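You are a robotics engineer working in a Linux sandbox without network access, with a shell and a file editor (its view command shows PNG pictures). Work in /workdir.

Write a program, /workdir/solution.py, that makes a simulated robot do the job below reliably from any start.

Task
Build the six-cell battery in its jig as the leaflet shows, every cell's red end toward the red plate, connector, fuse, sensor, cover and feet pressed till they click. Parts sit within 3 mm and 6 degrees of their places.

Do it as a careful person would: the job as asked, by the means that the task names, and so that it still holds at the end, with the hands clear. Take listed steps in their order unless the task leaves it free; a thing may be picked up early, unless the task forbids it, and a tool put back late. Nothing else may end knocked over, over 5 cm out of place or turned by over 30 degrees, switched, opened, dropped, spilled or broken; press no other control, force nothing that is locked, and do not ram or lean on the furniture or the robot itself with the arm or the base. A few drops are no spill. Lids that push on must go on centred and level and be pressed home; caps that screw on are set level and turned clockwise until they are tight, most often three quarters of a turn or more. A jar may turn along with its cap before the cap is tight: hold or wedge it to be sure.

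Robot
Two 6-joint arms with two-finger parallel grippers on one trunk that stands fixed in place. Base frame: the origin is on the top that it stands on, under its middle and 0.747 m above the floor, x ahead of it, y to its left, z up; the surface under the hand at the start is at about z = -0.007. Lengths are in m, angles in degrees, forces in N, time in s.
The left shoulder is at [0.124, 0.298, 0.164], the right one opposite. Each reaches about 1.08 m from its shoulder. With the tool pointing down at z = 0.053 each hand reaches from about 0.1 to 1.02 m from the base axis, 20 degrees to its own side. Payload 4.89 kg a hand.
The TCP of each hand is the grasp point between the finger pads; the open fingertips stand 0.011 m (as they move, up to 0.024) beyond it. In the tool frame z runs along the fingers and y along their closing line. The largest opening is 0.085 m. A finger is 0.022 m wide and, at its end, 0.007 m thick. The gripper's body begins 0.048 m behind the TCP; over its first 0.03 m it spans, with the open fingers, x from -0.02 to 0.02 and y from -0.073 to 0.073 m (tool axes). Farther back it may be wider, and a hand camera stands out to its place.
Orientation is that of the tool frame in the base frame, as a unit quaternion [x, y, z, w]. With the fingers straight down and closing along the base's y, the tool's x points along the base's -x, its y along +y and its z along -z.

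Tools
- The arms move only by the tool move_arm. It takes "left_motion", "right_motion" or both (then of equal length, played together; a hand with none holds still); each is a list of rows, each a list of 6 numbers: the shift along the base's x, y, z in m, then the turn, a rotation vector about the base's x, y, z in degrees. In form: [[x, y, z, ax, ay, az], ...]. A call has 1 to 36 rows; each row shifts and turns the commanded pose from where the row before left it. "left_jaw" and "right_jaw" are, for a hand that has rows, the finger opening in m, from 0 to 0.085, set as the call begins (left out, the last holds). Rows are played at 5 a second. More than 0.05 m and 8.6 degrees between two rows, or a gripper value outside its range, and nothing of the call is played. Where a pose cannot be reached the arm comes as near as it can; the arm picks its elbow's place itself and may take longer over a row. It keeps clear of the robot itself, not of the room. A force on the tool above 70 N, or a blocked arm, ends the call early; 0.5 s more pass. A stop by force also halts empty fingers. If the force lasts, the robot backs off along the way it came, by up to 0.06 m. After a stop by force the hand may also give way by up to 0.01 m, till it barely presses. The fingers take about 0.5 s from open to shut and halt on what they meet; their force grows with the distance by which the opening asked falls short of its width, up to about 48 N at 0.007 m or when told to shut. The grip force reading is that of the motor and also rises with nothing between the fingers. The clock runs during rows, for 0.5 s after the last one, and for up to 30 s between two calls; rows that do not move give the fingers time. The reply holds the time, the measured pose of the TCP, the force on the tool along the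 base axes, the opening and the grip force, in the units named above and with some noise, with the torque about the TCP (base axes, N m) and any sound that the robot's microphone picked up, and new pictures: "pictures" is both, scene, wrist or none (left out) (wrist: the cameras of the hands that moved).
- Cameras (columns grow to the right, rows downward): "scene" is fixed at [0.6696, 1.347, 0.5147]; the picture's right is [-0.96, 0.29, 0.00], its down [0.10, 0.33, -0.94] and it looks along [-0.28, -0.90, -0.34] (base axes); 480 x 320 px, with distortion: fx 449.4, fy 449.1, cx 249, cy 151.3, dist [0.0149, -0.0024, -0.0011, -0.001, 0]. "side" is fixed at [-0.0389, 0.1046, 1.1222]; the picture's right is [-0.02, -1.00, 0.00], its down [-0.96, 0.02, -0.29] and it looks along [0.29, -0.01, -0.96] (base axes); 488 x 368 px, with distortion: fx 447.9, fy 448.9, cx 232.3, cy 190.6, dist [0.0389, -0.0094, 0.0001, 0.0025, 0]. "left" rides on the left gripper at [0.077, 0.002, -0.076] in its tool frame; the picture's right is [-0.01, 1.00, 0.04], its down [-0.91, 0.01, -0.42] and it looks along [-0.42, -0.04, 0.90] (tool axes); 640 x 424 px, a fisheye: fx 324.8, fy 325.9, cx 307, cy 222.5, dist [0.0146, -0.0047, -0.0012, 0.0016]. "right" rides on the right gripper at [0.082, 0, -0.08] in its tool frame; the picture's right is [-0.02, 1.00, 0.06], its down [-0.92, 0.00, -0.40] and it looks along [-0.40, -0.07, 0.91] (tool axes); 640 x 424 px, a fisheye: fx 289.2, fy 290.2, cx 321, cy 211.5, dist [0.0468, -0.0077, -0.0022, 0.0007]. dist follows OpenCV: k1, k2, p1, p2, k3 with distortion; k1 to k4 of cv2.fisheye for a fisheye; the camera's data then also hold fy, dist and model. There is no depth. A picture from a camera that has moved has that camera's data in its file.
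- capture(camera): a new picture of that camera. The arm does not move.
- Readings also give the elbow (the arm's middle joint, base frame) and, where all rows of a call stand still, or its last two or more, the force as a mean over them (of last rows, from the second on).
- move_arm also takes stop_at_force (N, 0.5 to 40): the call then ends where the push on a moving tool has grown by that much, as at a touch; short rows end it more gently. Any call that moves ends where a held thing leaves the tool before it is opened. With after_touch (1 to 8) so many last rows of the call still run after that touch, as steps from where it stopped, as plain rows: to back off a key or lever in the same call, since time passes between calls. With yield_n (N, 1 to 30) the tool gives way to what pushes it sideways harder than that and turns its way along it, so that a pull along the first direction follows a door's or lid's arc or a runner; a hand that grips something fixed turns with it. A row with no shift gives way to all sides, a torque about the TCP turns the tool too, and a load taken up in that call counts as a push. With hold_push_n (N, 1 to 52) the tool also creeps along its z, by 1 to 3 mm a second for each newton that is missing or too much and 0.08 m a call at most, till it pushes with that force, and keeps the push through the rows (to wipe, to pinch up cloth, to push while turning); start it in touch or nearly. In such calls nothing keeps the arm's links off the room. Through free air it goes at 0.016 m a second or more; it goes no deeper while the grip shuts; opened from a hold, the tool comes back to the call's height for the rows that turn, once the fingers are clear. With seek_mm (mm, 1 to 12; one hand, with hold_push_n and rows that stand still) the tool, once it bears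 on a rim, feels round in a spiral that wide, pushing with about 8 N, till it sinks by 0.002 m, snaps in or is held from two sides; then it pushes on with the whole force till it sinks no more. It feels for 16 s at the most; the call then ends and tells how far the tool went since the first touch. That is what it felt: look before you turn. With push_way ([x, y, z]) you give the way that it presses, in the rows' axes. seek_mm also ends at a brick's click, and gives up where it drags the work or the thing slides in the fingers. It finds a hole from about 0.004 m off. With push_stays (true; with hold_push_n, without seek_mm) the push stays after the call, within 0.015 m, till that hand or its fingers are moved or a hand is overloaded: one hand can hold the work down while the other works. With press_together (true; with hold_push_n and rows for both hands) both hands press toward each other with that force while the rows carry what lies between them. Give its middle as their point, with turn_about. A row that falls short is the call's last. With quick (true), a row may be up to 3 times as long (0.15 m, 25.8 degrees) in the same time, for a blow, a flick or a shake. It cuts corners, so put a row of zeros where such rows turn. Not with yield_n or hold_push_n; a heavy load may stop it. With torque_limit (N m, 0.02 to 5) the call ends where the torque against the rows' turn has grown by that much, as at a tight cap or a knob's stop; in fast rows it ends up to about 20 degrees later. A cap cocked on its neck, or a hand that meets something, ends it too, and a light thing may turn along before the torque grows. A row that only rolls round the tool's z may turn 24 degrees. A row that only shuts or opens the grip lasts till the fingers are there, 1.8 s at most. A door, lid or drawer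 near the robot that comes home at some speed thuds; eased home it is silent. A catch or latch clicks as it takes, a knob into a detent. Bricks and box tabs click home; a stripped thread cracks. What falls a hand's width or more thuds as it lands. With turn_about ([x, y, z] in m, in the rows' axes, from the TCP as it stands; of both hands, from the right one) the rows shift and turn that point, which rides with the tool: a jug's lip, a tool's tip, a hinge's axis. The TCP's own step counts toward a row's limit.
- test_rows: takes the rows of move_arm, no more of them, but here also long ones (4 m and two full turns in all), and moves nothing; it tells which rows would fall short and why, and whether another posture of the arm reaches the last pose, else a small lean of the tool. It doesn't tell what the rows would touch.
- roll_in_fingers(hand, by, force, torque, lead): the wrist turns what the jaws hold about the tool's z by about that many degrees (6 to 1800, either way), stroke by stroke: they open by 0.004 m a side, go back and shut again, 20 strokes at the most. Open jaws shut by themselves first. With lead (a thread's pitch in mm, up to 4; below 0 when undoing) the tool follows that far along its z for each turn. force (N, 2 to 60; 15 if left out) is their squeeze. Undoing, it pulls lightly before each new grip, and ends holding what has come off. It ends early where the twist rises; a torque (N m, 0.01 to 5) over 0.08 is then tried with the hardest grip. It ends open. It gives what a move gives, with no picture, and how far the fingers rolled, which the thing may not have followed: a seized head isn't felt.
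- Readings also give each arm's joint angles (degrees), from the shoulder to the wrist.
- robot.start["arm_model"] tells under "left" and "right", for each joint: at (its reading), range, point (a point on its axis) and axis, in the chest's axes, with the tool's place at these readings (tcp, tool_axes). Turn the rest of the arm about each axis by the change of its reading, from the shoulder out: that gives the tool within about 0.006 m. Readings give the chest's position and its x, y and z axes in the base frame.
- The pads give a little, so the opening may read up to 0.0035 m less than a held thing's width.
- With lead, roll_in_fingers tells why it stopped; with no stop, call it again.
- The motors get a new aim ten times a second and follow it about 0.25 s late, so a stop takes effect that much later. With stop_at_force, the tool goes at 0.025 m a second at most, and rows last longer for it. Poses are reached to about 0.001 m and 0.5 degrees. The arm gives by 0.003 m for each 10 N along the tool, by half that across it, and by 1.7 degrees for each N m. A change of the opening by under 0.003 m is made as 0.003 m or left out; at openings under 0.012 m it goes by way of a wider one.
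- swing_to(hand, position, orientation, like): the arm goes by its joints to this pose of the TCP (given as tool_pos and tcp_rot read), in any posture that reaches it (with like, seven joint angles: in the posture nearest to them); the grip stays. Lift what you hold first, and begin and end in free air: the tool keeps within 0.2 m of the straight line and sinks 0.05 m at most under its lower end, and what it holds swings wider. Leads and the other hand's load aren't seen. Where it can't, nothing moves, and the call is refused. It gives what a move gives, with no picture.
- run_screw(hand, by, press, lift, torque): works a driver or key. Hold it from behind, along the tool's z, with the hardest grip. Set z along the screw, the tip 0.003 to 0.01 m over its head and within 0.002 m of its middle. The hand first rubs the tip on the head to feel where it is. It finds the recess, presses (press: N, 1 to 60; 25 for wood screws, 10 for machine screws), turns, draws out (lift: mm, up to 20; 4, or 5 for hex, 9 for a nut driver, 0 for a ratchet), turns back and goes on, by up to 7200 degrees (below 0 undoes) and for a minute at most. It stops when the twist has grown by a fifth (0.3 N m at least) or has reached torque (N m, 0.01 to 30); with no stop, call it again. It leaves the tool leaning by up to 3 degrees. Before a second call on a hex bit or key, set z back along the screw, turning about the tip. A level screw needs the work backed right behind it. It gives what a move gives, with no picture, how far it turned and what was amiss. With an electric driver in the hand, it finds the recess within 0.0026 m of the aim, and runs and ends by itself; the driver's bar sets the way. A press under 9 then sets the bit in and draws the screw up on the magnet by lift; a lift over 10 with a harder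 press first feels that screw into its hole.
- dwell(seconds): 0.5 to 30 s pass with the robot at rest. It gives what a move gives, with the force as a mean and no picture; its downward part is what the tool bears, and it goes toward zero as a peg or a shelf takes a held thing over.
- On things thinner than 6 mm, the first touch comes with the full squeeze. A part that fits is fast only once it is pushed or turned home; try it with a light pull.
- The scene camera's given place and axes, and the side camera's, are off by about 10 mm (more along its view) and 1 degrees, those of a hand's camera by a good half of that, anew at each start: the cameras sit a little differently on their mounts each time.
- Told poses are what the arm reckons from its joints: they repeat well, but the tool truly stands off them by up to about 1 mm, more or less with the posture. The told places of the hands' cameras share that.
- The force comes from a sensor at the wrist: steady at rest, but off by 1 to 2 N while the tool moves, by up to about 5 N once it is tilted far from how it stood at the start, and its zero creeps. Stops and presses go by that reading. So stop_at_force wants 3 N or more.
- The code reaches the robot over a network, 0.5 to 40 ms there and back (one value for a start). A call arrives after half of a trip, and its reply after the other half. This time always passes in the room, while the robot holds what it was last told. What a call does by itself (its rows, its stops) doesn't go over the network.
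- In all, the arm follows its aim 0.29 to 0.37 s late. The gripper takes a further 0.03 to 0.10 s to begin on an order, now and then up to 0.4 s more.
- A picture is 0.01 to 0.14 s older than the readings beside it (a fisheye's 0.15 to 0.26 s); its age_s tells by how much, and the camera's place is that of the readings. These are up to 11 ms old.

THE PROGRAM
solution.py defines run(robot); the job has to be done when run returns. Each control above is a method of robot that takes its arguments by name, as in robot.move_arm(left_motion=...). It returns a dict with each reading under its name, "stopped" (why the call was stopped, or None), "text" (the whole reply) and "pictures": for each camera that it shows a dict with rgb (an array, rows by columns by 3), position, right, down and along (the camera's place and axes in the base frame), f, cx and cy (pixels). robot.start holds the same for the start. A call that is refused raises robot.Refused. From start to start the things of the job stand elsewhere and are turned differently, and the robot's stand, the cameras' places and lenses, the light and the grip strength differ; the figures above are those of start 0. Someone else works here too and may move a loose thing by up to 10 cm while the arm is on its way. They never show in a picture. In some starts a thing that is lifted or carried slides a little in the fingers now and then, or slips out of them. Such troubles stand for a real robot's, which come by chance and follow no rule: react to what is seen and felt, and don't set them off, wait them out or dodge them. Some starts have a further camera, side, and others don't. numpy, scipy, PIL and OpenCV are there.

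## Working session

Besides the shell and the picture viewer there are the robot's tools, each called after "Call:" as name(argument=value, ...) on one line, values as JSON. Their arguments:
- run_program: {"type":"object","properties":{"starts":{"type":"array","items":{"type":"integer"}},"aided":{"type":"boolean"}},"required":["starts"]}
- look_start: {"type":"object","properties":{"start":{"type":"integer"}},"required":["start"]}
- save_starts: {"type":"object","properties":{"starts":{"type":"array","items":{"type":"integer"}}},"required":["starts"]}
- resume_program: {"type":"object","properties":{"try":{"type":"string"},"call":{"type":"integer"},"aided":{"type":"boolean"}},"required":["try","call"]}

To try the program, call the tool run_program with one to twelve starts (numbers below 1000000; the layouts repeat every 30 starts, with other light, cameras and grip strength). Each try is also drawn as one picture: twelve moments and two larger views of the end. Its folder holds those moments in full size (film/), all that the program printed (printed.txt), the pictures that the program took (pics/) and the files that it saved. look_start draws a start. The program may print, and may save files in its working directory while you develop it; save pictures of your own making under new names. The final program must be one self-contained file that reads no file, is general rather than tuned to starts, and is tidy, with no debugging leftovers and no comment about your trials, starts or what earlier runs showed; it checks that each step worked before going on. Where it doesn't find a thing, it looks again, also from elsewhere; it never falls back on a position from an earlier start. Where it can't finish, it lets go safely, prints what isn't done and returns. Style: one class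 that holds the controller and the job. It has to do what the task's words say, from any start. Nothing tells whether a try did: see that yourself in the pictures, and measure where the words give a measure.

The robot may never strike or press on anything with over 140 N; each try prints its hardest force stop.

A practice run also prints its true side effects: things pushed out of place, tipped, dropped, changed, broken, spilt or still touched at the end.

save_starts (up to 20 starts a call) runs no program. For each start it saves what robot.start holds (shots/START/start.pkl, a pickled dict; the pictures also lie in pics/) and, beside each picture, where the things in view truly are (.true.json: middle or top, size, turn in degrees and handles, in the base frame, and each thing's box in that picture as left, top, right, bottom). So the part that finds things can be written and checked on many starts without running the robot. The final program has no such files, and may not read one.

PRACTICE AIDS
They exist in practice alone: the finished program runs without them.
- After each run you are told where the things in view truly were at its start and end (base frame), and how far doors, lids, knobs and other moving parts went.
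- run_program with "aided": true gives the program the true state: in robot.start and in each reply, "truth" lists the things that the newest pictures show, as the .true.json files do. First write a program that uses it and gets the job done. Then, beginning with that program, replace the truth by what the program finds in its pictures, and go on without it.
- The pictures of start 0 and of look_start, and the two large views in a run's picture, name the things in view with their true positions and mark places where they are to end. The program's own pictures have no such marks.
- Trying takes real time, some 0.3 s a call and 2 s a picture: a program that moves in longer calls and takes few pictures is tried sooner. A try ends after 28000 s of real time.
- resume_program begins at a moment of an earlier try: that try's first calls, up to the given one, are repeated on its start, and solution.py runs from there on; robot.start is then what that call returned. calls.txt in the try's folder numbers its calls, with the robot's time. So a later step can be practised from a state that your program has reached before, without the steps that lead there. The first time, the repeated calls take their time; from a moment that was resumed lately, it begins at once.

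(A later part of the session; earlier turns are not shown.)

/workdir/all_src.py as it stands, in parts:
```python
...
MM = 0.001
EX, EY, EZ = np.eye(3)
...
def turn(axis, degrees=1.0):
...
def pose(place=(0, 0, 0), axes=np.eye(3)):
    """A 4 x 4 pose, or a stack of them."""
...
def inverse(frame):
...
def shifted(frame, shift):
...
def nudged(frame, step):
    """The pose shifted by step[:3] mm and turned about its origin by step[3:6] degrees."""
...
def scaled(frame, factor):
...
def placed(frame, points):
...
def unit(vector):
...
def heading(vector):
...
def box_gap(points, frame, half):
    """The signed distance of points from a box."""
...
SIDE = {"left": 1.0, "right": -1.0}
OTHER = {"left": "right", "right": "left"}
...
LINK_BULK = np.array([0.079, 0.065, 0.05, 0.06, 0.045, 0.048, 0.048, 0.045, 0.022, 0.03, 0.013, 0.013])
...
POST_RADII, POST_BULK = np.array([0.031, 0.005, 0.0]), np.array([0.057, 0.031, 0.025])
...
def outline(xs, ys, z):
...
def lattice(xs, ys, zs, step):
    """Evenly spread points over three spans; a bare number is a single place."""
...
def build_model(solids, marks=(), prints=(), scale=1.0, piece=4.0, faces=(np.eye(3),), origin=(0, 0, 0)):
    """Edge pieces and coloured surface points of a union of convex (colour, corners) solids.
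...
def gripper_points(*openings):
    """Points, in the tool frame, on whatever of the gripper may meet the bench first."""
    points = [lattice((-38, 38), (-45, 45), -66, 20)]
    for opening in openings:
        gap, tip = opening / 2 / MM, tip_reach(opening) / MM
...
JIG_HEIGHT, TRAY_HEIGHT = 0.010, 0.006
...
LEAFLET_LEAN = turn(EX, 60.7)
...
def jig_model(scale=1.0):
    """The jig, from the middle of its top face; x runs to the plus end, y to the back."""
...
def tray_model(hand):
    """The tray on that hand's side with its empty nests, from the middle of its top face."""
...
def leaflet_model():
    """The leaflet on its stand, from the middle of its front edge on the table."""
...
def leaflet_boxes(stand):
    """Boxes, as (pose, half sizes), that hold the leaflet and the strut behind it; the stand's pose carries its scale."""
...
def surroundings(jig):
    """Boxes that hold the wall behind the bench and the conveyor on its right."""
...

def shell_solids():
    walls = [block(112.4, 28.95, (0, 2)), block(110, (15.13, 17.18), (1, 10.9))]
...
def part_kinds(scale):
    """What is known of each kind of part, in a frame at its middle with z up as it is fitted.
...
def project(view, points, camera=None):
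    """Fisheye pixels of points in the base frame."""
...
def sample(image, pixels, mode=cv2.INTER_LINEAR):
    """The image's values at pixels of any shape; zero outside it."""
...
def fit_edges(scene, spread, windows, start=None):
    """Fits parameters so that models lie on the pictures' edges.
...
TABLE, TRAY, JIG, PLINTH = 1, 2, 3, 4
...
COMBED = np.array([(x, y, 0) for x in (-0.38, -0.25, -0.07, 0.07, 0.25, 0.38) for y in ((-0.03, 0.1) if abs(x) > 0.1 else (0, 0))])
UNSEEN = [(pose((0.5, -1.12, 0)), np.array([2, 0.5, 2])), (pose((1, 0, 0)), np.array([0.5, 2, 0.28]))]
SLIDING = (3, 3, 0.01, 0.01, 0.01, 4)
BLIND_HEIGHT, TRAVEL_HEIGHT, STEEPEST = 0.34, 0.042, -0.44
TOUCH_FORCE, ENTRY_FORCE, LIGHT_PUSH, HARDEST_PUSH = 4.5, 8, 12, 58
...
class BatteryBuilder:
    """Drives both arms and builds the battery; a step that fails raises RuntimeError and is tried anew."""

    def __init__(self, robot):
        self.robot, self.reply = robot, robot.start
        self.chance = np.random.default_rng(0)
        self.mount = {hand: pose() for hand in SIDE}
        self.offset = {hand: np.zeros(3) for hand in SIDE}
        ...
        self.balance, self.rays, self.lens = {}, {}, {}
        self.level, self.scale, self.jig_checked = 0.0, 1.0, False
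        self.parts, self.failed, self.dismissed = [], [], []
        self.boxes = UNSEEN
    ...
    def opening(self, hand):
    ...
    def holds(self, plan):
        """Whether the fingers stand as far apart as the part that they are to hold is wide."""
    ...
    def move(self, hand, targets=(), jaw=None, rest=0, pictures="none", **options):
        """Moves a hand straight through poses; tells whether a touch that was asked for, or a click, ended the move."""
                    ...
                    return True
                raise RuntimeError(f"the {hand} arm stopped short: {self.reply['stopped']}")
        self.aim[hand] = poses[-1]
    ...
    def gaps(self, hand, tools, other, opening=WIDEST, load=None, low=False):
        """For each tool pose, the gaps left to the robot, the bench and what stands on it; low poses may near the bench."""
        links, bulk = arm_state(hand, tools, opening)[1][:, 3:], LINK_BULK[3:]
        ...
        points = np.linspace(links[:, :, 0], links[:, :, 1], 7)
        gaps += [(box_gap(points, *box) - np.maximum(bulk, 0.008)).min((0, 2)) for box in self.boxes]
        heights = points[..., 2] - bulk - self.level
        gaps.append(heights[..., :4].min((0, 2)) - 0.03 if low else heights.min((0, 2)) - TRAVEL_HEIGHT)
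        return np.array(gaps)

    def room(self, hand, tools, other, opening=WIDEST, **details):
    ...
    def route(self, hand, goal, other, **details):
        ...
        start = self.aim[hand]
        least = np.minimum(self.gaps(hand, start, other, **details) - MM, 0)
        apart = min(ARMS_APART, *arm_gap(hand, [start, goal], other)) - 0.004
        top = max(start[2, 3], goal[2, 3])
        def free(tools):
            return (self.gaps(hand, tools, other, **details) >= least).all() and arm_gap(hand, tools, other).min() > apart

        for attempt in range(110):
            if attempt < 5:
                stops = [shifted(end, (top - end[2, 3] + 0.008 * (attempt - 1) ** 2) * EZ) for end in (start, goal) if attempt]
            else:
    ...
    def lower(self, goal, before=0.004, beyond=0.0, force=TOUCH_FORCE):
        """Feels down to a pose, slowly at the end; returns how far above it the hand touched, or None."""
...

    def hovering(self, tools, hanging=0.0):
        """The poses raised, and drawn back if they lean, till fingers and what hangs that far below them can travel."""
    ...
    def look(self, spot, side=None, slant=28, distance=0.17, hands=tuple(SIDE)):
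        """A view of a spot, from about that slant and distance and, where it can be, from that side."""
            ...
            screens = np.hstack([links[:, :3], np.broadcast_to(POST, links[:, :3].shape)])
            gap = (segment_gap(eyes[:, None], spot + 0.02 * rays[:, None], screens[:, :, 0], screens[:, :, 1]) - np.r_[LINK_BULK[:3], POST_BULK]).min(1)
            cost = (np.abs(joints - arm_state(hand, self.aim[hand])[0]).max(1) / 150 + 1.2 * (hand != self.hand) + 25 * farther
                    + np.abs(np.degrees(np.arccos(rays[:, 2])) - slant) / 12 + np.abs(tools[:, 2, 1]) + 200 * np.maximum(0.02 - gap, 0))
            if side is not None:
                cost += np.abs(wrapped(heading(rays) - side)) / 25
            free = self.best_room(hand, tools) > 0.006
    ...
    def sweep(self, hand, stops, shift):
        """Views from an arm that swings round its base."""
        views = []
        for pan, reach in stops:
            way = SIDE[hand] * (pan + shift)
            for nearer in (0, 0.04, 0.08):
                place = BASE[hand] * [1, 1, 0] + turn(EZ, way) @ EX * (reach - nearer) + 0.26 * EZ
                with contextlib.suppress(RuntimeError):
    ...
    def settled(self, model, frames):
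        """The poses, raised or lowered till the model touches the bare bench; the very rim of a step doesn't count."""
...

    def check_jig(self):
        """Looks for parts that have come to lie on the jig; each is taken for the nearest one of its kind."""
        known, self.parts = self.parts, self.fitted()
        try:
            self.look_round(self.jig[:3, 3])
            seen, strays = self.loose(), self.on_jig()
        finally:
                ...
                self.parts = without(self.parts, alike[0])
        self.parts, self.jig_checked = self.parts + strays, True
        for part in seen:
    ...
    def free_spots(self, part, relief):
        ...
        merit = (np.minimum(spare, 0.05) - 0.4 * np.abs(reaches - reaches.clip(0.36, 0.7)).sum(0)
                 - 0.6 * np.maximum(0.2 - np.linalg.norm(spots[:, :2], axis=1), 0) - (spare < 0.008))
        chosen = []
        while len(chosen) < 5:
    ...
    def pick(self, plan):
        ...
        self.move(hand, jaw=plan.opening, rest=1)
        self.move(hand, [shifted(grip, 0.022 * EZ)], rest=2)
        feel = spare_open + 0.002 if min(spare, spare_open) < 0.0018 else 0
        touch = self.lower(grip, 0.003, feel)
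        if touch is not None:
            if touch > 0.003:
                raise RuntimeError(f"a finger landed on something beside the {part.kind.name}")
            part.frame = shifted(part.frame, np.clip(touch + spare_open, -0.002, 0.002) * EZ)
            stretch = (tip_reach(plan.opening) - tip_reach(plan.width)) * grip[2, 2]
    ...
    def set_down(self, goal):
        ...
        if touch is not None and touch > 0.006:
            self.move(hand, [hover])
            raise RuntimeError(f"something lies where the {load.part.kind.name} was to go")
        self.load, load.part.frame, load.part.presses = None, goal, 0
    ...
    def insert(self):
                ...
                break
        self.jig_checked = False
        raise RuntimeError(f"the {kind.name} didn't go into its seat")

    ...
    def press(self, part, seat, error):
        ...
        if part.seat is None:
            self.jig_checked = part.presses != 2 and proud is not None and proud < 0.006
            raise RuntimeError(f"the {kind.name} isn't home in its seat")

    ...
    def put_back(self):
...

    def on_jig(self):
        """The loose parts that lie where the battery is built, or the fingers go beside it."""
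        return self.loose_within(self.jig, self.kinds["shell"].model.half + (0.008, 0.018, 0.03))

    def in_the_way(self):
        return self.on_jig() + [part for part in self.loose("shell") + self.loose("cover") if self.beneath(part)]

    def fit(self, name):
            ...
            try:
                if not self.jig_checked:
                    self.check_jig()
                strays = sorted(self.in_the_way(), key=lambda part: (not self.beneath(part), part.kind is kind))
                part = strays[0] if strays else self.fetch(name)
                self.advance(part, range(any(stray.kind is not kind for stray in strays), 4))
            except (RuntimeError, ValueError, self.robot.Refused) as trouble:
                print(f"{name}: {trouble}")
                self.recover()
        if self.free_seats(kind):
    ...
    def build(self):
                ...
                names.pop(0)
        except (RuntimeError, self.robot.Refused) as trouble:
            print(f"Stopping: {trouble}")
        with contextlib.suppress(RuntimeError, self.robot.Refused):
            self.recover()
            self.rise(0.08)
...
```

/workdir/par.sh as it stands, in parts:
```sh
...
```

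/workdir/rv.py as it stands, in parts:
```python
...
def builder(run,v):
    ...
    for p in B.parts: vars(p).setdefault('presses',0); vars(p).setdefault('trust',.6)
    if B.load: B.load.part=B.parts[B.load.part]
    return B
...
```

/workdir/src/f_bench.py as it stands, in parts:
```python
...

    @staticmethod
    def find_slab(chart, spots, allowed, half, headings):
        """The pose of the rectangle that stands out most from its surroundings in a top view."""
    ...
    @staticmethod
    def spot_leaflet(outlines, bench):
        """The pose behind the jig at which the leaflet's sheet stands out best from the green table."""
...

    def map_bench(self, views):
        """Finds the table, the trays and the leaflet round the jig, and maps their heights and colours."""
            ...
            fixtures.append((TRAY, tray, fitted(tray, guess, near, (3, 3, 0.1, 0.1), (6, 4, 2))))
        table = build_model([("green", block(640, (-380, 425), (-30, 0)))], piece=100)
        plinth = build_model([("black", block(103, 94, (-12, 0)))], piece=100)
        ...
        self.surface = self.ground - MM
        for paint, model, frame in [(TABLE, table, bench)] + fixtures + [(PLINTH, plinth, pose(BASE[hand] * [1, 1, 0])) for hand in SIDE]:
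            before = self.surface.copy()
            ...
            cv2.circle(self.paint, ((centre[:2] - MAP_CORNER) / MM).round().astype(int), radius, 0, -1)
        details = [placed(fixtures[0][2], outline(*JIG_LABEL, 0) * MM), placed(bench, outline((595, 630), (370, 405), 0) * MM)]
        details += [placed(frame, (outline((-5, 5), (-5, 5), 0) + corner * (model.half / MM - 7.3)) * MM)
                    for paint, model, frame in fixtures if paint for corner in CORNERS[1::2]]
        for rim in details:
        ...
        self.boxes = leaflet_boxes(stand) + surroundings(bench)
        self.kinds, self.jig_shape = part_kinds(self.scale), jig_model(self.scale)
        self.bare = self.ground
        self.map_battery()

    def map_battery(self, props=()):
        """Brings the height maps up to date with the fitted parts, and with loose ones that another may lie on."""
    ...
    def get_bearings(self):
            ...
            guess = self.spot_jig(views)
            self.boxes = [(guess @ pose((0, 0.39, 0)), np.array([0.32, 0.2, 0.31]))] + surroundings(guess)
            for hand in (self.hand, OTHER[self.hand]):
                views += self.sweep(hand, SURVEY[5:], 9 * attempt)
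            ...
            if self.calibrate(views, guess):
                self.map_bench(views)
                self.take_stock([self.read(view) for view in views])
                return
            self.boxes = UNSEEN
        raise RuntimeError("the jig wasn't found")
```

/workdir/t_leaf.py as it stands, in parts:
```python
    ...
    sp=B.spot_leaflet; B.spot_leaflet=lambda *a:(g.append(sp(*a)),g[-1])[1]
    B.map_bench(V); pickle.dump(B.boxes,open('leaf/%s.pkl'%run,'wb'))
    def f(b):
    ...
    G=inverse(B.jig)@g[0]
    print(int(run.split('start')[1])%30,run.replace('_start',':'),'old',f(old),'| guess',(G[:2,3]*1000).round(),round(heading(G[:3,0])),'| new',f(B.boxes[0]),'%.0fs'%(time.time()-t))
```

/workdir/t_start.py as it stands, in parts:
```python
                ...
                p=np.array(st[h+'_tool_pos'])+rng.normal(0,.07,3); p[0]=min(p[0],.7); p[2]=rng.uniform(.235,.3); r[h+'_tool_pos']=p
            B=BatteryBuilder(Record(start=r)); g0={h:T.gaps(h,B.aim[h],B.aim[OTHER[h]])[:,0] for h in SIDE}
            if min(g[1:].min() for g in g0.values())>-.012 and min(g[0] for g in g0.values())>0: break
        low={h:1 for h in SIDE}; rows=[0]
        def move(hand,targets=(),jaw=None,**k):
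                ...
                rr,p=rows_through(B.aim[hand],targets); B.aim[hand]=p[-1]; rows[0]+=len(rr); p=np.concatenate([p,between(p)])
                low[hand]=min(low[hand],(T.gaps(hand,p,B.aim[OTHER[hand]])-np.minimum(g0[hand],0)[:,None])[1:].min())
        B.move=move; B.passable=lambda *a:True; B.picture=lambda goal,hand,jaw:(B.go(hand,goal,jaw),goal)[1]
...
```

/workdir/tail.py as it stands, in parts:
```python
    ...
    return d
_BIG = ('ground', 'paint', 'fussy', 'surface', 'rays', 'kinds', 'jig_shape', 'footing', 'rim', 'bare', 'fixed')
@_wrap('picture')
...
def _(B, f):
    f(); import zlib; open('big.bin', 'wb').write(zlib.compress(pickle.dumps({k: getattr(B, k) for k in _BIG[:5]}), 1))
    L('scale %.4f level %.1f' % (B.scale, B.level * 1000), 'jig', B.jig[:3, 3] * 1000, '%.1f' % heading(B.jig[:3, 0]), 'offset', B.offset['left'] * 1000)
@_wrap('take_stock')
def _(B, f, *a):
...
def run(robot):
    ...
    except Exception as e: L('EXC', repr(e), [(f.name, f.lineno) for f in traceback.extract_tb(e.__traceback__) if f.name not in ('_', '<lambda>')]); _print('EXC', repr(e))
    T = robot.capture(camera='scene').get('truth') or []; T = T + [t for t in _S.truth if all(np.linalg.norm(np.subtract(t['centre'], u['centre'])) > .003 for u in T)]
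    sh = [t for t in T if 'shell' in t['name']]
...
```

```bash
cd /workdir; cat > e1.py <<'E'
from ed import *
sub('''    points = [lattice((-38, 38), (-45, 45), -66, 20)]
''','''    points = [lattice((-38, 38), (-45, 45), -66, 20), lattice(88, (-18, 18), (-104, -80), 13)]
''')
sub('''on whatever of the gripper may meet''','''on whatever of the gripper and its camera may meet''')
put('''
    def spot_leaflet(self, outlines, bench):
        """The pose and size at which the leaflet's sheet and foot stand out best from the green table."""
        flat = lattice((-234, 234), (-30, 126), 0, 12.5)[::2]
        beyond = np.maximum(np.abs(flat[:, 0]) - 204, -flat[:, 1])
        flat, signs = flat[beyond > -36] * MM, np.tile(np.sign(beyond[beyond > -36]), 2)
        greens = [np.float32(view.clear * ((view.image[..., 0] > 140) - 0.5)) for view in outlines]
        values = self.chance.uniform((-0.2, 0.14, -20, 0.92), (0.2, 0.3, 20, 1.1), (1500, 4))
        for step in np.geomspace(1, 0.1, 7):
            stands = bench @ pose(values[:, :2] @ [EX, EY], turn(values[:, 2:3] * EZ) * values[:, 3:, None])
            points = placed(stands, np.vstack([flat, flat @ LEAFLET_LEAN.T]))
            order = np.argsort(-sum(sample(green, project(view, points)) for view, green in zip(outlines, greens)) @ signs)
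            values = np.tile(values[order[:12]], (20, 1))
            values[12:] += self.chance.normal(0, step, (228, 4)) * (0.025, 0.012, 3, 0.05)
        return stands[order[0]]

    @staticmethod
    def fit_on_bench(model, guess, views, spread, windows):
        """The pose and size, near a guess, at which something that stands on the bench fits the views' edges."""
        def frame(values):
            return scaled(nudged(guess, np.r_[values[:2], 0, 0, 0, values[2]]), 1 + values[3] / 100)
        return frame(fit_edges(lambda values: [(view, view.camera, model, frame(values), ()) for view in views], spread, windows)[0])

    def find_trays(self, views):
        """Notes the jig and the trays that are bolted down on both sides of it."""
        self.fixtures = [(JIG, jig_model(), scaled(self.jig, self.scale))]
        for hand, size in (("left", 1.0), ("right", self.scale)):
            tray, guess = tray_model(hand), scaled(self.jig @ pose((-0.315 * SIDE[hand], 0.035, TRAY_HEIGHT - JIG_HEIGHT)), size)
            near = [view for view in views if np.linalg.norm((view.camera - guess)[:2, 3]) < 0.38]
            self.fixtures.append((TRAY, tray, self.fit_on_bench(tray, guess, near, (3, 3, 0.1, 0.1), (6, 4, 2))))

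    def find_leaflet(self, views=()):
        """Looks at both sides of the leaflet from well clear of it, and maps the bench with it."""
        bench, views = shifted(self.jig, -JIG_HEIGHT * EZ), list(views)
        self.boxes = rough_boxes(bench)
        for side in (-1, 1):
            with contextlib.suppress(RuntimeError):
                views.append(self.look(placed(bench, (0.2 * side, 0.21, 0)), heading(bench[:3, :3] @ (0.3 * side, -1, 0)), 28, 0.31))
        outlines = [self.green_only(view) for view in views]
        self.map_bench(self.fit_on_bench(leaflet_model(), self.spot_leaflet(outlines, bench), outlines, (6, 6, 1.5, 2), (10, 6, 4, 3)))
''')
sub('''    @staticmethod
    def spot_leaflet''','''    def spot_leaflet''')
s=open('src/f_bench.py').read(); i=s.index('    def map_bench'); k=s.index('        table = build_model([("green"')
s=s[:i]+'''    def map_bench(self, stand):
        """Maps the heights and colours of the table, of what is bolted to it, and of the leaflet at a pose."""
        bench = shifted(self.jig, -JIG_HEIGHT * EZ)
        leaflet = 0, leaflet_model(), scaled(stand @ pose(-0.003 * EY), 1.03)
'''+s[k:]; open('src/f_bench.py','w').write(s)
sub('''[(TABLE, table, bench)] + fixtures + [(PLINTH''','''[(TABLE, table, bench), *self.fixtures, leaflet] + [(PLINTH''')
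sub('''placed(fixtures[0][2], outline''','''placed(self.fixtures[0][2], outline''')
sub('''for paint, model, frame in fixtures if paint for corner''','''for _, model, frame in self.fixtures for corner''')
sub('''        self.kinds, self.jig_shape = part_kinds(self.scale), jig_model(self.scale)
        self.bare''','''        self.bare''')
sub('''                self.map_bench(views)
''','''                self.kinds, self.jig_shape = part_kinds(self.scale), jig_model(self.scale)
                self.site = self.jig, self.kinds["shell"].model.half + (0.008, 0.018, 0.03)
                self.find_trays(views)
                self.find_leaflet(views)
''')
sub('''                self.take_stock([self.read(view) for view in views])
                return
''','''                self.take_stock([self.read(view) for view in views])
                self.doubts.append(self.site)
                return
''')
sub('''            self.boxes = [(guess @ pose((0, 0.39, 0)), np.array([0.32, 0.2, 0.31]))] + surroundings(guess)
''','''            self.boxes = rough_boxes(guess)
''')
sub('''def shell_solids():''','''def rough_boxes(jig):
    """Boxes that hold the surroundings and the leaflet, wherever behind the jig it stands."""
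    return [(jig @ pose((0, 0.385, 0)), np.array([0.34, 0.2, 0.31]))] + surroundings(jig)


def shell_solids():''')
# doubts
sub('''        self.level, self.scale, self.jig_checked = 0.0, 1.0, False
        self.parts, self.failed, self.dismissed = [], [], []''','''        self.level, self.scale, self.knocks = 0.0, 1.0, 0
        self.parts, self.failed, self.dismissed, self.doubts = [], [], [], []''')
sub('''    def check_jig(self):
        """Looks for parts that have come to lie on the jig; each is taken for the nearest one of its kind."""''','''    def check_place(self, frame, half):
        """Looks for parts that have come to lie within a box; each is taken for the nearest one of its kind."""''')
sub('''            self.look_round(self.jig[:3, 3])
            seen, strays = self.loose(), self.on_jig()''','''            self.look_round(frame[:3, 3])
            seen, strays = self.loose(), self.loose_within(frame, half)''')
sub('''        self.parts, self.jig_checked = self.parts + strays, True''','''        self.parts = self.parts + strays''')
sub('''        self.jig_checked = False
''','''        self.doubts.append(self.site)
''')
sub('''            self.jig_checked = part.presses != 2 and proud is not None and proud < 0.006
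''','''            self.doubts += [self.site] * bool(part.presses == 2 or proud is None or proud > 0.006)
''')
sub('''    def on_jig(self):
        """The loose parts that lie where the battery is built, or the fingers go beside it."""
        return self.loose_within(self.jig, self.kinds["shell"].model.half + (0.008, 0.018, 0.03))

    def in_the_way(self):
        return self.on_jig() + ''','''    def in_the_way(self):
        """The loose parts that lie where the battery is built, and the large ones that lie on others."""
        return self.loose_within(*self.site) + ''')
sub('''                if not self.jig_checked:
                    self.check_jig()
''','''                while self.doubts:
                    self.check_place(*self.doubts.pop())
''')
sub('''            if touch > 0.003:
                raise''','''            if touch > 0.003:
                self.doubts.append((part.frame, part.kind.model.half + 0.04))
                raise''')
sub('''            self.move(hand, [hover])
            raise''','''            self.doubts.append((goal, load.part.kind.model.half + 0.04))
            self.move(hand, [hover])
            raise''')
sub("_BIG = ('ground', 'paint', 'fussy', 'surface', 'rays', 'kinds',","_BIG = ('ground', 'paint', 'fussy', 'surface', 'rays', 'fixtures', 'kinds',")
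sub("_BIG[:5]","_BIG[:6]")
E
python e1.py; python - <<'E'
s=open('/workdir/rv.py').read()
s=s.replace("    if B.load: B.load.part","    for k,x in dict(doubts=[],knocks=0,site=(B.jig,B.kinds['shell'].model.half+(.008,.018,.03))).items(): vars(B).setdefault(k,x)\n    if B.load: B.load.part"); open('/workdir/rv.py','w').write(s)
s=open('/workdir/t_leaf.py').read()
s=s.replace("    B.map_bench(V); pickle","    def no(*a): raise RuntimeError\n    B.look=no; B.map_bench=lambda st:setattr(B,'boxes',leaflet_boxes(st)); B.find_leaflet(V); pickle").replace("round(heading(G[:3,0])),","round(heading(G[:3,0]),1),'%.3f'%np.linalg.norm(G[:3,0]),"); open('/workdir/t_leaf.py','w').write(s)
E
time ./par.sh t_leaf.py $(cat good_runs.txt)
```

```text
0 020:60 old   78  220   4.6 0.978 | guess [ 80. 208.] 4.4 0.975 | new   78  220   4.6 0.978 1s
1 020:61 old   35  195  -0.9 1.012 | guess [  4. 187.] 0.4 0.855 | new    3  195  -0.8 0.855 1s
2 020:62 old    8  203   1.4 1.057 | guess [ 40. 196.] 3.5 0.926 | new   33  203   1.4 0.931 1s
2 016:32 old    7  203   1.3 1.019 | guess [ 15. 194.] 3.1 1.031 | new    7  203   1.3 1.060 1s
3 016:33 old    3  203  -0.6 1.019 | guess [ 58. 195.] 1.2 0.774 | new   54  203  -0.6 0.770 1s
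3 020:63 old    2  201  -0.5 1.026 | guess [ 63. 194.] -1.0 0.726 | new   64  201  -0.5 0.723 1s
4 020:64 old   99  217   5.6 0.981 | guess [ 55. 203.] 5.7 0.759 | new   51  212   5.6 0.745 1s
4 016:34 old  100  218   5.5 1.019 | guess [ 40. 207.] 6.7 0.682 | new   34  212   5.5 0.657 1s
5 020:65 old   32  194   2.9 0.968 | guess [ 33. 192.] 3.4 0.966 | new   32  194   2.9 0.968 1s
6 016:36 old  -11  213   4.4 1.019 | guess [ 17. 209.] 3.2 0.897 | new   20  215   4.4 0.880 1s
6 020:66 old  -11  219   4.8 0.972 | guess [-12. 213.] 2.7 0.969 | new  -11  219   4.8 0.973 1s
7 021:67 old   19  200   1.1 1.014 | guess [-34. 194.] -1.6 0.758 | new  -31  199   1.1 0.772 1s
8 023:68 old  -19  190  -0.5 1.009 | guess [ 35. 182.] 0.9 0.763 | new   32  190  -0.5 0.763 1s
10 021:70 old  -44  208  -4.2 1.056 | guess [-42. 199.] -4.2 1.039 | new  -44  208  -4.2 1.056 1s
11 021:71 old   21  211  -1.8 1.031 | guess [-20. 205.] -3.4 0.847 | new  -15  213  -1.7 0.855 1s
12 021:72 old    5  210   0.2 0.995 | guess [  3. 206.] 0.2 1.011 | new    5  210   0.2 0.995 1s
13 021:73 old -139  209   1.4 1.014 | guess [-47. 206.] 1.2 0.774 | new  -52  212   1.3 0.781 1s
14 023:104 old  -59  196  -1.0 1.024 | guess [-107.  192.] -3.5 0.818 | new -101  197  -1.0 0.816 1s
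14 015:44 old  -63  196  -1.0 1.019 | guess [-98. 190.] -3.5 0.854 | new  -95  196  -0.9 0.840 1s
15 017:45 old    7  214  -3.0 1.019 | guess [ 56. 205.] -0.7 0.792 | new   49  211  -3.1 0.796 1s
16 017:46 old    3  212   0.1 1.019 | guess [  2. 213.] 0.3 1.018 | new    3  211   0.1 1.008 1s
16 023:76 old    3  210   0.0 1.009 | guess [  3. 207.] 0.9 1.021 | new    3  210   0.0 1.009 1s
17 023:77 old  -17  209  -1.4 1.013 | guess [-51. 204.] -4.2 0.871 | new  -50  210  -1.3 0.851 1s
18 016:48 old   43  204   3.6 1.019 | guess [ 47. 195.] 5.1 0.960 | new   43  204   3.6 0.963 1s
19 023:79 old  -23  195  -0.1 0.970 | guess [ 43. 190.] 3.0 0.901 | new   36  195  -0.2 0.904 1s
20 017:50 old   17  199  -0.9 1.019 | guess [-61. 197.] 0.6 0.667 | new  -59  201  -0.8 0.666 1s
21 016:51 old   -6  205  -4.2 1.019 | guess [ -6. 195.] -4.5 0.957 | new   -6  205  -4.2 0.958 1s
22 017:52 old   11  178  -0.4 1.019 | guess [-21. 175.] -2.5 0.631 | new  -17  179  -0.3 0.620 1s
22 019:52 old   11  178  -0.4 1.019 | guess [-48. 173.] -2.6 0.738 | new  -51  179  -0.3 0.751 1s
23 017:53 old   12  191   2.1 1.019 | guess [ 52. 187.] 5.0 0.830 | new   45  192   2.0 0.835 1s
24 017:54 old   87  239  -1.6 1.019 | guess [ 85. 226.] -1.7 0.973 | new   87  239  -1.6 0.968 1s
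24 019:54 old   87  239  -1.6 1.019 | guess [ 86. 228.] -0.9 0.966 | new   87  238  -1.6 0.968 1s
25 017:55 old    0  216   3.5 1.019 | guess [ -2. 210.] 1.3 1.027 | new    1  216   3.6 1.026 1s
26 019:56 old   18  201   3.8 1.019 | guess [ 18. 190.] 3.0 0.943 | new   18  201   3.8 0.958 1s
27 019:57 old  -43  227  -1.5 1.019 | guess [-45. 219.] -2.6 1.003 | new  -43  226  -1.5 1.007 1s
28 019:58 old  -34  214  -0.3 1.019 | guess [-38. 205.] -0.8 1.073 | new  -34  213  -0.3 1.064 1s
29 019:59 old   70  221  -1.5 1.019 | guess [ 76. 212.] 0.2 1.053 | new   70  220  -1.5 1.058 1s
real	2m19.317s
user	4m29.835s
sys	0m1.222s
```

```bash
cd /workdir; cat > e1.py <<'E'
from ed import *
put('''
    def spot_leaflet(self, outlines, bench):
        """The pose and size at which the leaflet's sheet and foot stand out best from the green table."""
        flat = lattice((-234, 234), (-30, 126), 0, 12.5)[::2]
        beyond = np.maximum(np.abs(flat[:, 0]) - 204, -flat[:, 1])
        flat, signs = flat[beyond > -36] * MM, np.tile(np.sign(beyond[beyond > -36]), 2)
        greens = [np.float32(np.dstack([view.clear * ((view.image[..., 0] > 140) - 0.5), view.clear])) for view in outlines]
        bounds = (-0.2, 0.14, -20, 0.92), (0.2, 0.3, 20, 1.12)
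        values = self.chance.uniform(*bounds, (2500, 4))
        for step in np.geomspace(1, 0.1, 9):
            stands = bench @ pose(values[:, :2] @ [EX, EY], turn(values[:, 2:3] * EZ) * values[:, 3:, None])
            points = placed(stands, np.vstack([flat, flat @ LEAFLET_LEAN.T]))
            seen = sum(sample(green, project(view, points)) for view, green in zip(outlines, greens))
            order = np.argsort(-seen[..., 0] / (seen[..., 1] + 0.5) @ signs)
            values = np.tile(values[order[:20]], (20, 1))
            values[20:] = np.clip(values[20:] + self.chance.normal(0, step, (380, 4)) * (0.025, 0.012, 3, 0.05), *bounds)
        return stands[order[0]]
''')
E
python e1.py; time ./par.sh t_leaf.py $(cat good_runs.txt) | sed 's/old.*| guess/guess/'
```

```text
0 020:60 guess [ 78. 220.] 5.0 1.002 | new   78  220   4.6 0.978 2s
1 020:61 guess [ 37. 197.] -1.4 1.036 | new   35  195  -0.9 1.012 2s
2 020:62 guess [  6. 206.] 0.5 1.085 | new    8  203   1.4 1.057 2s
2 016:32 guess [  5. 204.] -0.2 1.078 | new    7  203   1.3 1.060 2s
3 016:33 guess [  1. 202.] -1.5 1.040 | new    3  203  -0.6 1.021 2s
3 020:63 guess [  3. 200.] -0.8 1.034 | new    2  201  -0.5 1.026 2s
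4 020:64 guess [100. 216.] 6.0 1.006 | new   99  216   5.6 0.980 2s
4 016:34 guess [ 99. 216.] 5.7 1.004 | new  100  217   5.5 0.981 2s
5 020:65 guess [ 31. 197.] 3.4 0.985 | new   32  194   2.9 0.968 2s
6 016:36 guess [-15. 212.] 2.5 1.052 | new  -11  212   4.5 1.034 2s
6 020:66 guess [-12. 221.] 4.7 0.995 | new  -11  219   4.8 0.973 2s
7 021:67 guess [ 25. 196.] 3.6 1.019 | new   19  200   1.1 1.013 2s
8 023:68 guess [-21. 193.] -1.3 1.031 | new  -19  190  -0.5 1.009 2s
10 021:70 guess [-42. 206.] -4.6 1.072 | new  -44  208  -4.2 1.056 2s
11 021:71 guess [ 20. 211.] -1.3 1.046 | new   21  211  -1.8 1.031 2s
12 021:72 guess [  5. 208.] 0.9 1.018 | new    5  210   0.2 0.995 2s
13 021:73 guess [-117.  213.] 1.2 1.120 | new -120  210   1.3 1.110 2s
14 023:104 guess [-43. 198.] -1.7 1.115 | new  -43  195  -1.1 1.102 2s
14 015:44 guess [-45. 196.] -1.6 1.120 | new  -42  195  -1.0 1.099 2s
15 017:45 guess [ 14. 208.] -0.7 1.007 | new    7  213  -3.0 1.003 2s
16 017:46 guess [  2. 214.] 0.5 1.016 | new    3  211   0.1 1.008 2s
16 023:76 guess [  0. 213.] -0.3 1.025 | new    3  210   0.0 1.009 2s
17 023:77 guess [  7. 212.] -0.3 1.120 | new    4  209  -1.4 1.116 2s
18 016:48 guess [ 48. 199.] 6.0 0.970 | new   43  204   3.6 0.963 2s
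19 023:79 guess [  6. 194.] 2.2 1.081 | new   -0  195  -0.1 1.080 2s
20 017:50 guess [ 20. 202.] -0.6 1.051 | new   17  199  -0.9 1.040 2s
21 016:51 guess [ -3. 204.] -3.1 0.980 | new   -6  205  -4.2 0.958 2s
22 017:52 guess [-27. 181.] -0.8 0.920 | new  -20  178  -0.3 0.900 2s
22 019:52 guess [-28. 181.] -1.0 0.920 | new  -20  178  -0.4 0.899 2s
23 017:53 guess [ 13. 193.] 2.7 1.015 | new   12  190   2.1 1.000 2s
24 017:54 guess [ 89. 234.] -0.0 0.988 | new   87  239  -1.6 0.968 2s
24 019:54 guess [ 89. 231.] -0.3 0.987 | new   87  238  -1.6 0.968 2s
25 017:55 guess [  1. 216.] 2.7 1.045 | new    1  216   3.6 1.026 2s
26 019:56 guess [ 19. 196.] 4.4 0.976 | new   18  201   3.8 0.958 2s
27 019:57 guess [-45. 222.] -2.3 1.016 | new  -43  226  -1.5 1.007 2s
28 019:58 guess [-35. 211.] -0.6 1.094 | new  -34  213  -0.3 1.064 2s
29 019:59 guess [ 74. 217.] 0.3 1.067 | new   70  220  -1.5 1.058 2s
real	2m44.539s
user	5m13.435s
sys	0m1.800s
```

```bash
cd /workdir; python - <<'E'
from ed import *
sub("(0.2, 0.3, 20, 1.12)","(0.2, 0.3, 20, 1.18)")
sub("np.array([0.34, 0.2, 0.31])","np.array([0.36, 0.2, 0.31])")
sub("np.array([0.5, 2, 0.28])","np.array([0.5, 2, 0.295])")
E
cat > t_lc.py <<'E'
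"""best views of both leaflet corners with overlay"""
from t_leaf import *
ims=[]
for run in sys.argv[1:]:
    B,V=bearings(run); F,h=pickle.load(open('leaf/%s.pkl'%run,'rb'))[0] if os.path.exists('leaf/%s.pkl'%run) else B.boxes[0]; s=(h[0]-.01)/.206
    o=outline((-.204*s,.204*s),(-.145*s,.145*s),.04*s+.001)
    for sd in (-1,1):
        C=placed(F,lattice((sd*.17,sd*.27),(-.14,-.05),.04,.01))
        for v in sorted(V,key=lambda v:-sample(v.clear,project(v,C)).mean()/np.linalg.norm(v.camera[:3,3]-C[0])**.3)[:int(os.environ.get('K',2))]:
            a=gam(v.image[:,:,::-1],.8).copy(); P=placed(F,np.linspace(o[:-1],o[1:],40).reshape(-1,3)); P=P[unit(P-v.camera[:3,3])@v.camera[:3,2]>.3]
            for p in project(v,P): cv2.circle(a,tuple(map(int,p)),2,(0,0,255),-1)
            a=cv2.resize(a,None,fx=.5,fy=.5,interpolation=cv2.INTER_AREA); cv2.putText(a,'%s %d'%(run[9:],v.n),(3,14),0,.5,(0,255,255)); ims.append(a)
sheet(ims,4,'x')
E
python t_lc.py 019_start52 021_start73 023_start77
```

```text
(no output)
```

View /workdir/v/x.png

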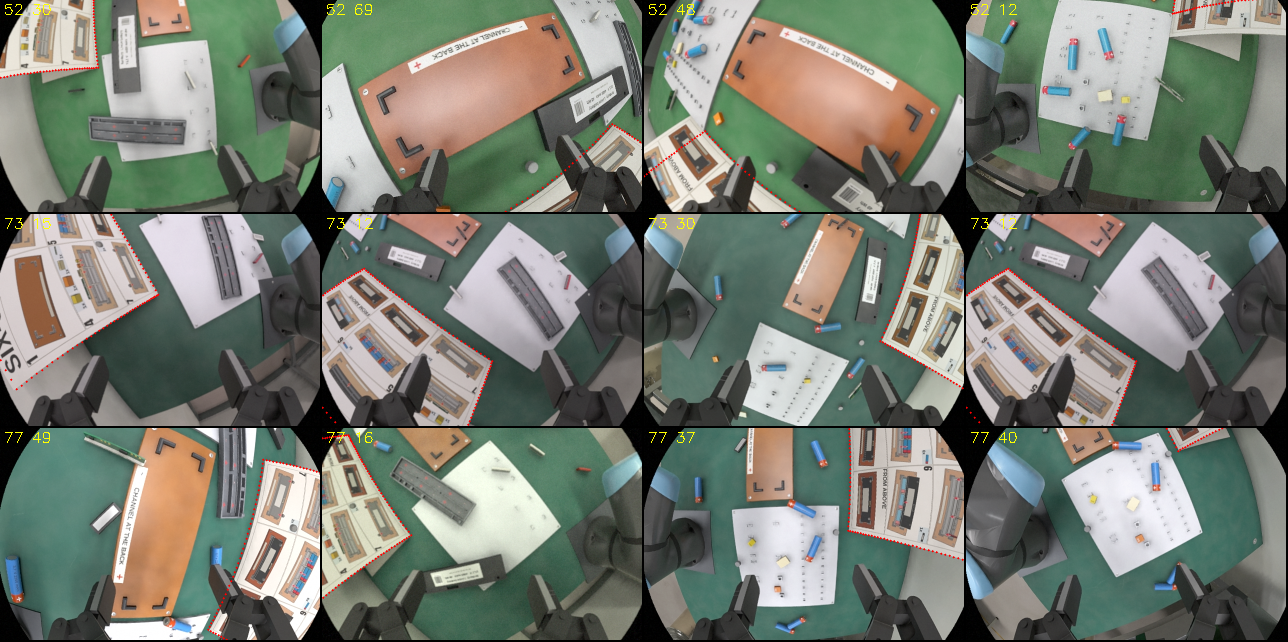

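```bash
cd /workdir; python - <<'E'
from ed import *
sub('''        flat = lattice((-234, 234), (-30, 126), 0, 12.5)[::2]
        beyond = np.maximum(np.abs(flat[:, 0]) - 204, -flat[:, 1])
        flat, signs = flat[beyond > -36] * MM, np.tile(np.sign(beyond[beyond > -36]), 2)
''','''        side = lattice((174, 234), (8, 130), 0, 12.5)
        bands = np.vstack([side, side * [-1, 1, 1], lattice((-120, 120), (-30, 30), 0, 12.5)])
        signs = np.tile(np.sign(np.maximum(np.abs(bands[:, 0]) - 204, -bands[:, 1])), 2)
''')
sub("np.vstack([flat, flat @ LEAFLET_LEAN.T]))","np.vstack([bands, bands @ LEAFLET_LEAN.T]) * MM)")
sub("(2500, 4)","(1500, 4)")
sub("(seen[..., 1] + 0.5)","(seen[..., 1] + 0.2)")
E
time ./par.sh t_leaf.py $(cat good_runs.txt) | sed 's/old.*| guess.*| new//' | paste - - -
```

```text
0 020:60    78  220   4.6 0.978 2s	1 020:61    35  195  -0.9 1.012 3s	2 020:62     8  203   1.4 1.057 3s
2 016:32     7  203   1.3 1.060 3s	3 016:33     3  203  -0.6 1.021 3s	3 020:63     2  201  -0.5 1.026 3s
4 020:64    99  216   5.6 0.980 3s	4 016:34   100  217   5.5 0.981 3s	5 020:65    32  194   2.9 0.968 3s
6 016:36   -11  212   4.5 1.034 3s	6 020:66   -11  219   4.8 0.973 3s	7 021:67    19  200   1.1 1.013 3s
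8 023:68   -19  190  -0.5 1.009 3s	10 021:70   -44  208  -4.2 1.056 3s	11 021:71    21  211  -1.8 1.031 3s
12 021:72     5  210   0.2 0.995 3s	13 021:73  -120  210   1.3 1.111 3s	14 023:104   -43  195  -1.1 1.102 2s
14 015:44   -42  195  -1.0 1.099 3s	15 017:45     7  213  -3.0 1.003 3s	16 017:46     3  211   0.1 1.008 3s
16 023:76     3  210   0.0 1.009 3s	17 023:77     4  209  -1.4 1.116 3s	18 016:48    43  204   3.6 0.963 3s
19 023:79    -0  195  -0.1 1.080 3s	20 017:50    17  199  -0.9 1.040 3s	21 016:51    -6  205  -4.2 0.958 3s
22 017:52    11  178  -0.4 1.051 2s	22 019:52    11  178  -0.4 1.051 2s	23 017:53    12  190   2.1 1.000 3s
24 017:54    87  239  -1.6 0.968 2s	24 019:54    87  238  -1.6 0.968 3s	25 017:55     1  216   3.6 1.026 3s
26 019:56    18  201   3.8 0.958 3s	27 019:57   -43  226  -1.5 1.007 3s	28 019:58   -34  213  -0.3 1.064 3s
29 019:59    70  220  -1.5 1.058 2s		
real	3m0.459s
user	5m47.306s
sys	0m1.809s
```

```bash
cd /workdir; cat > e1.py <<'E'
from ed import *
sub('''    """Drives both arms and builds the battery; a step that fails raises RuntimeError and is tried anew."""''',
'''    """Drives both arms and builds the battery.

    A step that fails raises RuntimeError and is tried anew; an arm that runs into something raises InterruptedError.
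    """''')
sub('''                raise RuntimeError(f"the {hand} arm stopped short: {self.reply['stopped']}")''',
'''                knock = re.search("passed its limit|blocked", str(self.reply["stopped"]))
                raise (InterruptedError if knock else RuntimeError)(f"the {hand} arm stopped short: {self.reply['stopped']}")''')
sub('''        gaps += [(box_gap(points, *box) - np.maximum(bulk, 0.008)).min((0, 2)) for box in self.boxes]
''','')
sub('''        return np.array(gaps)
''','''        return np.array([(box_gap(points, *box) - np.maximum(bulk, 0.008)).min((0, 2)) for box in self.boxes] + gaps)
''')
sub('''the gaps left to the robot, the bench and what stands on it; low''','''the gaps left to each box, to the robot and to the bench; low''')
sub('''        least = np.minimum(self.gaps(hand, start, other, **details) - MM, 0)
''','''        first, last = self.gaps(hand, [start, goal], other, **details).T - MM
        berth = np.clip(last, 0, BERTH * (np.arange(len(last)) < len(self.boxes)))
''')
sub('''            return (self.gaps(hand, tools, other, **details) >= least).all() and''','''            least = np.minimum(first, berth * (attempt < 60))
            return (self.gaps(hand, tools, other, **details).T >= least).all() and''')
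sub('''        for attempt in range(110):
            if attempt < 5:
                stops = [shifted(end, (top - end[2, 3] + 0.008 * (attempt - 1) ** 2) * EZ) for end in (start, goal) if attempt]''','''        for attempt in range(120):
            if attempt % 60 < 5:
                stops = [shifted(end, (top - end[2, 3] + 0.008 * (attempt % 60 - 1) ** 2) * EZ) for end in (start, goal) if attempt % 60]''')
sub("BLIND_HEIGHT, TRAVEL_HEIGHT, STEEPEST = 0.34, 0.042, -0.44","BLIND_HEIGHT, TRAVEL_HEIGHT, BERTH, STEEPEST = 0.34, 0.042, 0.02, -0.44")
sub('''    def hovering(self''','''    def draw_up(self):
        """Raises both hands straight up, above the leaflet."""
        for hand in SIDE:
            with contextlib.suppress(RuntimeError):
                self.move(hand, [shifted(self.aim[hand], max(BLIND_HEIGHT - self.aim[hand][2, 3], MM) * EZ)])

    def hovering(self''')
sub('''        views = []
        for hand in SIDE:
            with contextlib.suppress(RuntimeError):
                self.move(hand, [shifted(self.aim[hand], max(BLIND_HEIGHT - self.aim[hand][2, 3], MM) * EZ)])
        for attempt''','''        views = []
        self.draw_up()
        for attempt''')
sub('''np.r_[LINK_BULK[:3], POST_BULK]).min(1)
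''','''np.r_[LINK_BULK[:3], POST_BULK]).min(1)
            gap = np.minimum(gap, box_gap(np.linspace(eyes, spot + 0.03 * rays, 8), *self.boxes[0]).min(0) + 0.02)
            berth = self.gaps(hand, tools, self.aim[OTHER[hand]])[:len(self.boxes)].min(0)
''')
sub('''            if side is not None:
                cost +=''','''            cost += 50 * np.maximum(BERTH + 0.01 - berth, 0)
            if side is not None:
                cost +=''')
sub('''                 - 0.6 * np.maximum(0.2 - np.linalg.norm(spots[:, :2], axis=1), 0) - (spare < 0.008))''',
'''                 - 0.6 * np.maximum(0.2 - np.linalg.norm(spots[:, :2], axis=1), 0) - (spare < 0.008)
                 - 0.8 * np.maximum(0.13 - box_gap(spots + 0.1 * EZ, *self.boxes[0]), 0))''')
sub('''        self.move(hand, [shifted(grip, 0.022 * EZ)], rest=2)
        feel = spare_open + 0.002 if min(spare, spare_open) < 0.0018 else 0
        touch = self.lower(grip, 0.003, feel)
''','''        early = self.move(hand, [shifted(grip, 0.022 * EZ)], rest=2, stop_at_force=LIGHT_PUSH)
        feel = spare_open + 0.002 if min(spare, spare_open) < 0.0018 else 0
        touch = 0.022 if early else self.lower(grip, 0.003, feel)
''')
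put('''
    def let_go(self):
        """Draws the hand up, and puts back what it still holds."""
        with contextlib.suppress(RuntimeError):
            if not self.load:
                self.move(self.hand, jaw=self.opening(self.hand) + 0.006, rest=1)
            self.move(self.hand, [shifted(self.aim[self.hand], 0.015 * EZ), self.hovering(self.aim[self.hand], 0.015)])
        if self.load:
            self.put_back()

    def recover(self, knock):
        """After a failed step, lets go, and looks for the leaflet if it may have been shifted and for what has slipped out."""
        load, tool = self.load, self.aim[self.hand]
        slipped = load and not self.holds(load)
        if slipped:
            self.load, load.part.frame = None, self.settled(load.part.kind.model, tool @ load.held)
        self.let_go()
        self.knocks += knock
        if self.knocks > 2:
            raise RuntimeError("the arms keep running into something")
        with contextlib.suppress(RuntimeError):
            if knock or box_gap(tool[:3, 3], *self.boxes[0]) < 0.06:
                self.draw_up()
                self.find_leaflet()
            if slipped and (load.seat is None or np.linalg.norm((load.part.frame - load.goal)[:2, 3]) > 0.01):
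                self.find_again(load.part, load.part.frame[:3, 3])
''','recover')
sub('''            except (RuntimeError, ValueError, self.robot.Refused) as trouble:
                print(f"{name}: {trouble}")
                self.recover()''','''            except self.troubles as trouble:
                print(f"{name}: {trouble}")
                self.recover(isinstance(trouble, InterruptedError))''')
sub('''        except (RuntimeError, self.robot.Refused) as trouble:
            print(f"Stopping: {trouble}")
        with contextlib.suppress(RuntimeError, self.robot.Refused):
            self.recover()''','''        except self.troubles as trouble:
            print(f"Stopping: {trouble}")
        with contextlib.suppress(*self.troubles):
            self.let_go()''')
sub('''        self.chance = np.random.default_rng(0)
        self.mount''','''        self.troubles = RuntimeError, InterruptedError, ValueError, IndexError, robot.Refused
        self.chance = np.random.default_rng(0)
        self.mount''')
sub("(0.2 * side, 0.21, 0)","(0.2 * side, 0.17, 0)")
sub('''        outlines = [self.green_only(view) for view in views]
        self.map_bench''','''        if len(views) < 2:
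            raise RuntimeError("the leaflet can't be seen")
        outlines = [self.green_only(view) for view in views]
        self.map_bench''')
sub('''@_wrap('take_stock')''','''@_wrap('map_bench')
def _(B, f, st):
    f(); G = inverse(B.jig) @ st; L('leaflet', G[:2, 3] * 1000, '%.1f %.3f' % (heading(G[:3, 0]), np.linalg.norm(G[:3, 0])))
@_wrap('take_stock')''')
sub('''    T = robot.capture(camera='scene')''','''    try: B.draw_up(); B.find_leaflet()
    except Exception as e: L('no leaflet', repr(e))
    T = robot.capture(camera='scene')''')
E
python e1.py; (K=20 python t_route.py 0 & K=20 python t_route.py 1; wait; python t_start.py 0) 2>&1 | tail; sed -n 1,12p t_stack.py | cut -c1-200
```

```text
99 1 scale 1.08 0 / 20 [ 0 12  3  5] [] rows 2678 78s
99 0 scale 0.95 0 / 20 [ 0 10  6  4] [] rows 3027 79s
Traceback (most recent call last):
  File "/workdir/t_start.py", line 6, in <module>
    T=BatteryBuilder(Record(start=st)); T.boxes=boxes; T.level=-1
  File "/workdir/all_src.py", line 875, in __init__
    self.troubles = RuntimeError, InterruptedError, ValueError, IndexError, robot.Refused
                                                                            ^^^^^^^^^^^^^
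AttributeError: 'types.SimpleNamespace' object has no attribute 'Refused'
from rv import *
run='019_start52'; V=rviews(run)
for ns in ((113,116),(311,314)):
    vs=[v for v in V if v.n in ns]; B=builder(run,vs[-1]); B.parts=[p for p in B.parts if p.kind.name not in('shell',)]
    if os.environ.get('NOM'): B.parts=[p for p in B.parts if p.kind.name!='minus plate']
    print([(t['name'],np.array(t['centre'])*1000,t['yaw'],t['tilt']) for t in vs[-1].truth if any(n in t['name'] for n in('shell','cover','minus'))],B.level)
    views=[frame_view(wake(v),B.mount[v.hand]) for v in vs]
    it=iter(views); B.look=lambda *a,**k:next(it)
    old=B.sightings
    def s(kind,*a):
        for p in old(kind,*a):
            if p.trust>.1: print('   ',kind.name,p.frame[:3,3]*1000,'yaw %.0f'%heading(p.frame[:3,0]),p.frame[2,:3].round(2),'ev %.0f trust %.2f'%(p.evidence,p.trust))
```

```bash
cd /workdir; sed -i 's/Record(start=st)/Record(start=st,Refused=KeyError)/; s/Record(start=r)/Record(start=r,Refused=KeyError)/' t_start.py; sed -i 's/if min(g\[1:\].min() for g in g0.values())>-.012 and min(g\[0\] for g in g0.values())>0/if min(g[:len(boxes)].min() for g in g0.values())>-.012 and min(g[len(boxes)] for g in g0.values())>0/; s/\[:,None\])\[1:\].min())/[:,None])[:len(boxes)].min())/' t_start.py; python t_start.py 0 | tail -4; for s in 68 77; do n=$(grep "no free way" runs/023_start$s/log.txt | cut -d' ' -f1); ./lg.sh 023_start$s $((n-22)) $((n+28)) -q | cut -c1-260; echo; done; grep -c "test " runs/02*/log.txt | paste - - - -
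```

```text
[[ 0.09  0.23  0.35  0.41  0.33  0.09  0.23  0.35  0.41  0.41]
 [-0.12 -0.1  -0.21 -0.36 -0.5   0.12  0.1   0.21  0.36  0.52]]
0 [0.   0.   0.   0.   0.63 2.28 4.97 6.49 8.36 8.46]
275 lower -0.3 err [0.3 0.2 -0.3]
279 == plus plate [212.3 467.5 -0.2] wall 407
288 examined up [0 0 1] est-true [-0.5 0.3 -1.4] yaw 90 tilt 0
288 plan right seat 0 w 5/17 tilt 0>0 tip [0 0 1.9] [312.5 -54.2 12.4]
292 test right hand would fall short: row 28, 29 (row 28: the arm would meet the robot's body; short by 0.007 m and 1.0 degrees; no clear posture reaches the last pose from here; it does with the tool
296 test right hand would fall short: row 31, 32, 33, 34, 35, 36 (row 31: the arm would meet the robot's body; short by 0.008 m and 1.0 degrees; no clear posture reaches the last pose from here; it do
297 test right hand would fall short: row 36 (row 36: the arm would meet the robot's body; short by 0.043 m and 7.0 degrees; no clear posture reaches the last pose from here; it does with the tool tur
297 !! plus plate: there is no free way for the right arm
300 == plus plate [212.5 467.3 -1.4] wall 425
304 test right hand would fall short: row 32 (row 32: the arm would meet the robot's body; short by 0.023 m and 1.0 degrees; no clear posture reaches the last pose from here; it does with the tool tur
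313 examined up [-0 -0 1] est-true [-0.2 0 -0.2] yaw 90 tilt 0
313 plan left seat 0 w 5/17 tilt 15>15 tip [-21.1 0 1.6] [312.5 -54.2 12.4]
321 lower None err [-0.3 -0.4 -0.1]

1129 test left hand would fall short: row 33 (row 33: the arm would meet the robot's body; short by 0.013 m and 1.0 degrees; no clear posture reaches the last pose from here; it does with the tool tur
1136 test left hand would fall short: row 6 (row 6: the arm would meet the robot's body; short by 0.004 m and 6.0 degrees; no clear posture reaches the last pose from here; it does with the tool turne
1139 examined up [-0.2 -0 1]
1139 plan left seat 0 w 14/26 tilt 9>0 tip [0 0 0.8] [325 -40.9 33.9]
1143 test left hand would fall short: row 18, 19, 20, 21, 22, 23, 24, 25, 26, 27, 28, 29 (row 18: the arm would meet the robot's body; short by 0.002 m and 6.0 degrees; no clear posture reaches the la
1144 test left hand would fall short: row 15, 16, 17, 18, 19, 31, 32, 33, 34, 35 (row 15: the arm would meet the robot's body; short by 0.001 m and 7.0 degrees; no clear posture reaches the last pose 
1148 test left hand would fall short: row 36 (row 36: the arm would meet the robot's body; short by 0.013 m and 2.0 degrees; no clear posture reaches the last pose from here; it does with the tool tur
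1148 !! foot: there is no free way for the left arm
1151 == foot [501.9 -352.6 12.5] wall 1312
1160 examined up [-0 -0 1]
1160 plan right seat 0 w 14/26 tilt 0>0 tip [0 0 0.8] [325 -40.9 33.9]
1172 lower None err [0.6 0.3 0.2]

runs/020_start60/log.txt:1	runs/020_start61/log.txt:0	runs/020_start62/log.txt:2	runs/020_start63/log.txt:1
runs/020_start64/log.txt:0	runs/020_start65/log.txt:1	runs/020_start66/log.txt:0	runs/021_start67/log.txt:2
runs/021_start68/log.txt:0	runs/021_start70/log.txt:1	runs/021_start71/log.txt:0	runs/021_start72/log.txt:1
runs/021_start73/log.txt:1	runs/023_start104/log.txt:0	runs/023_start68/log.txt:4	runs/023_start76/log.txt:1
runs/023_start77/log.txt:5	runs/023_start79/log.txt:1		
```

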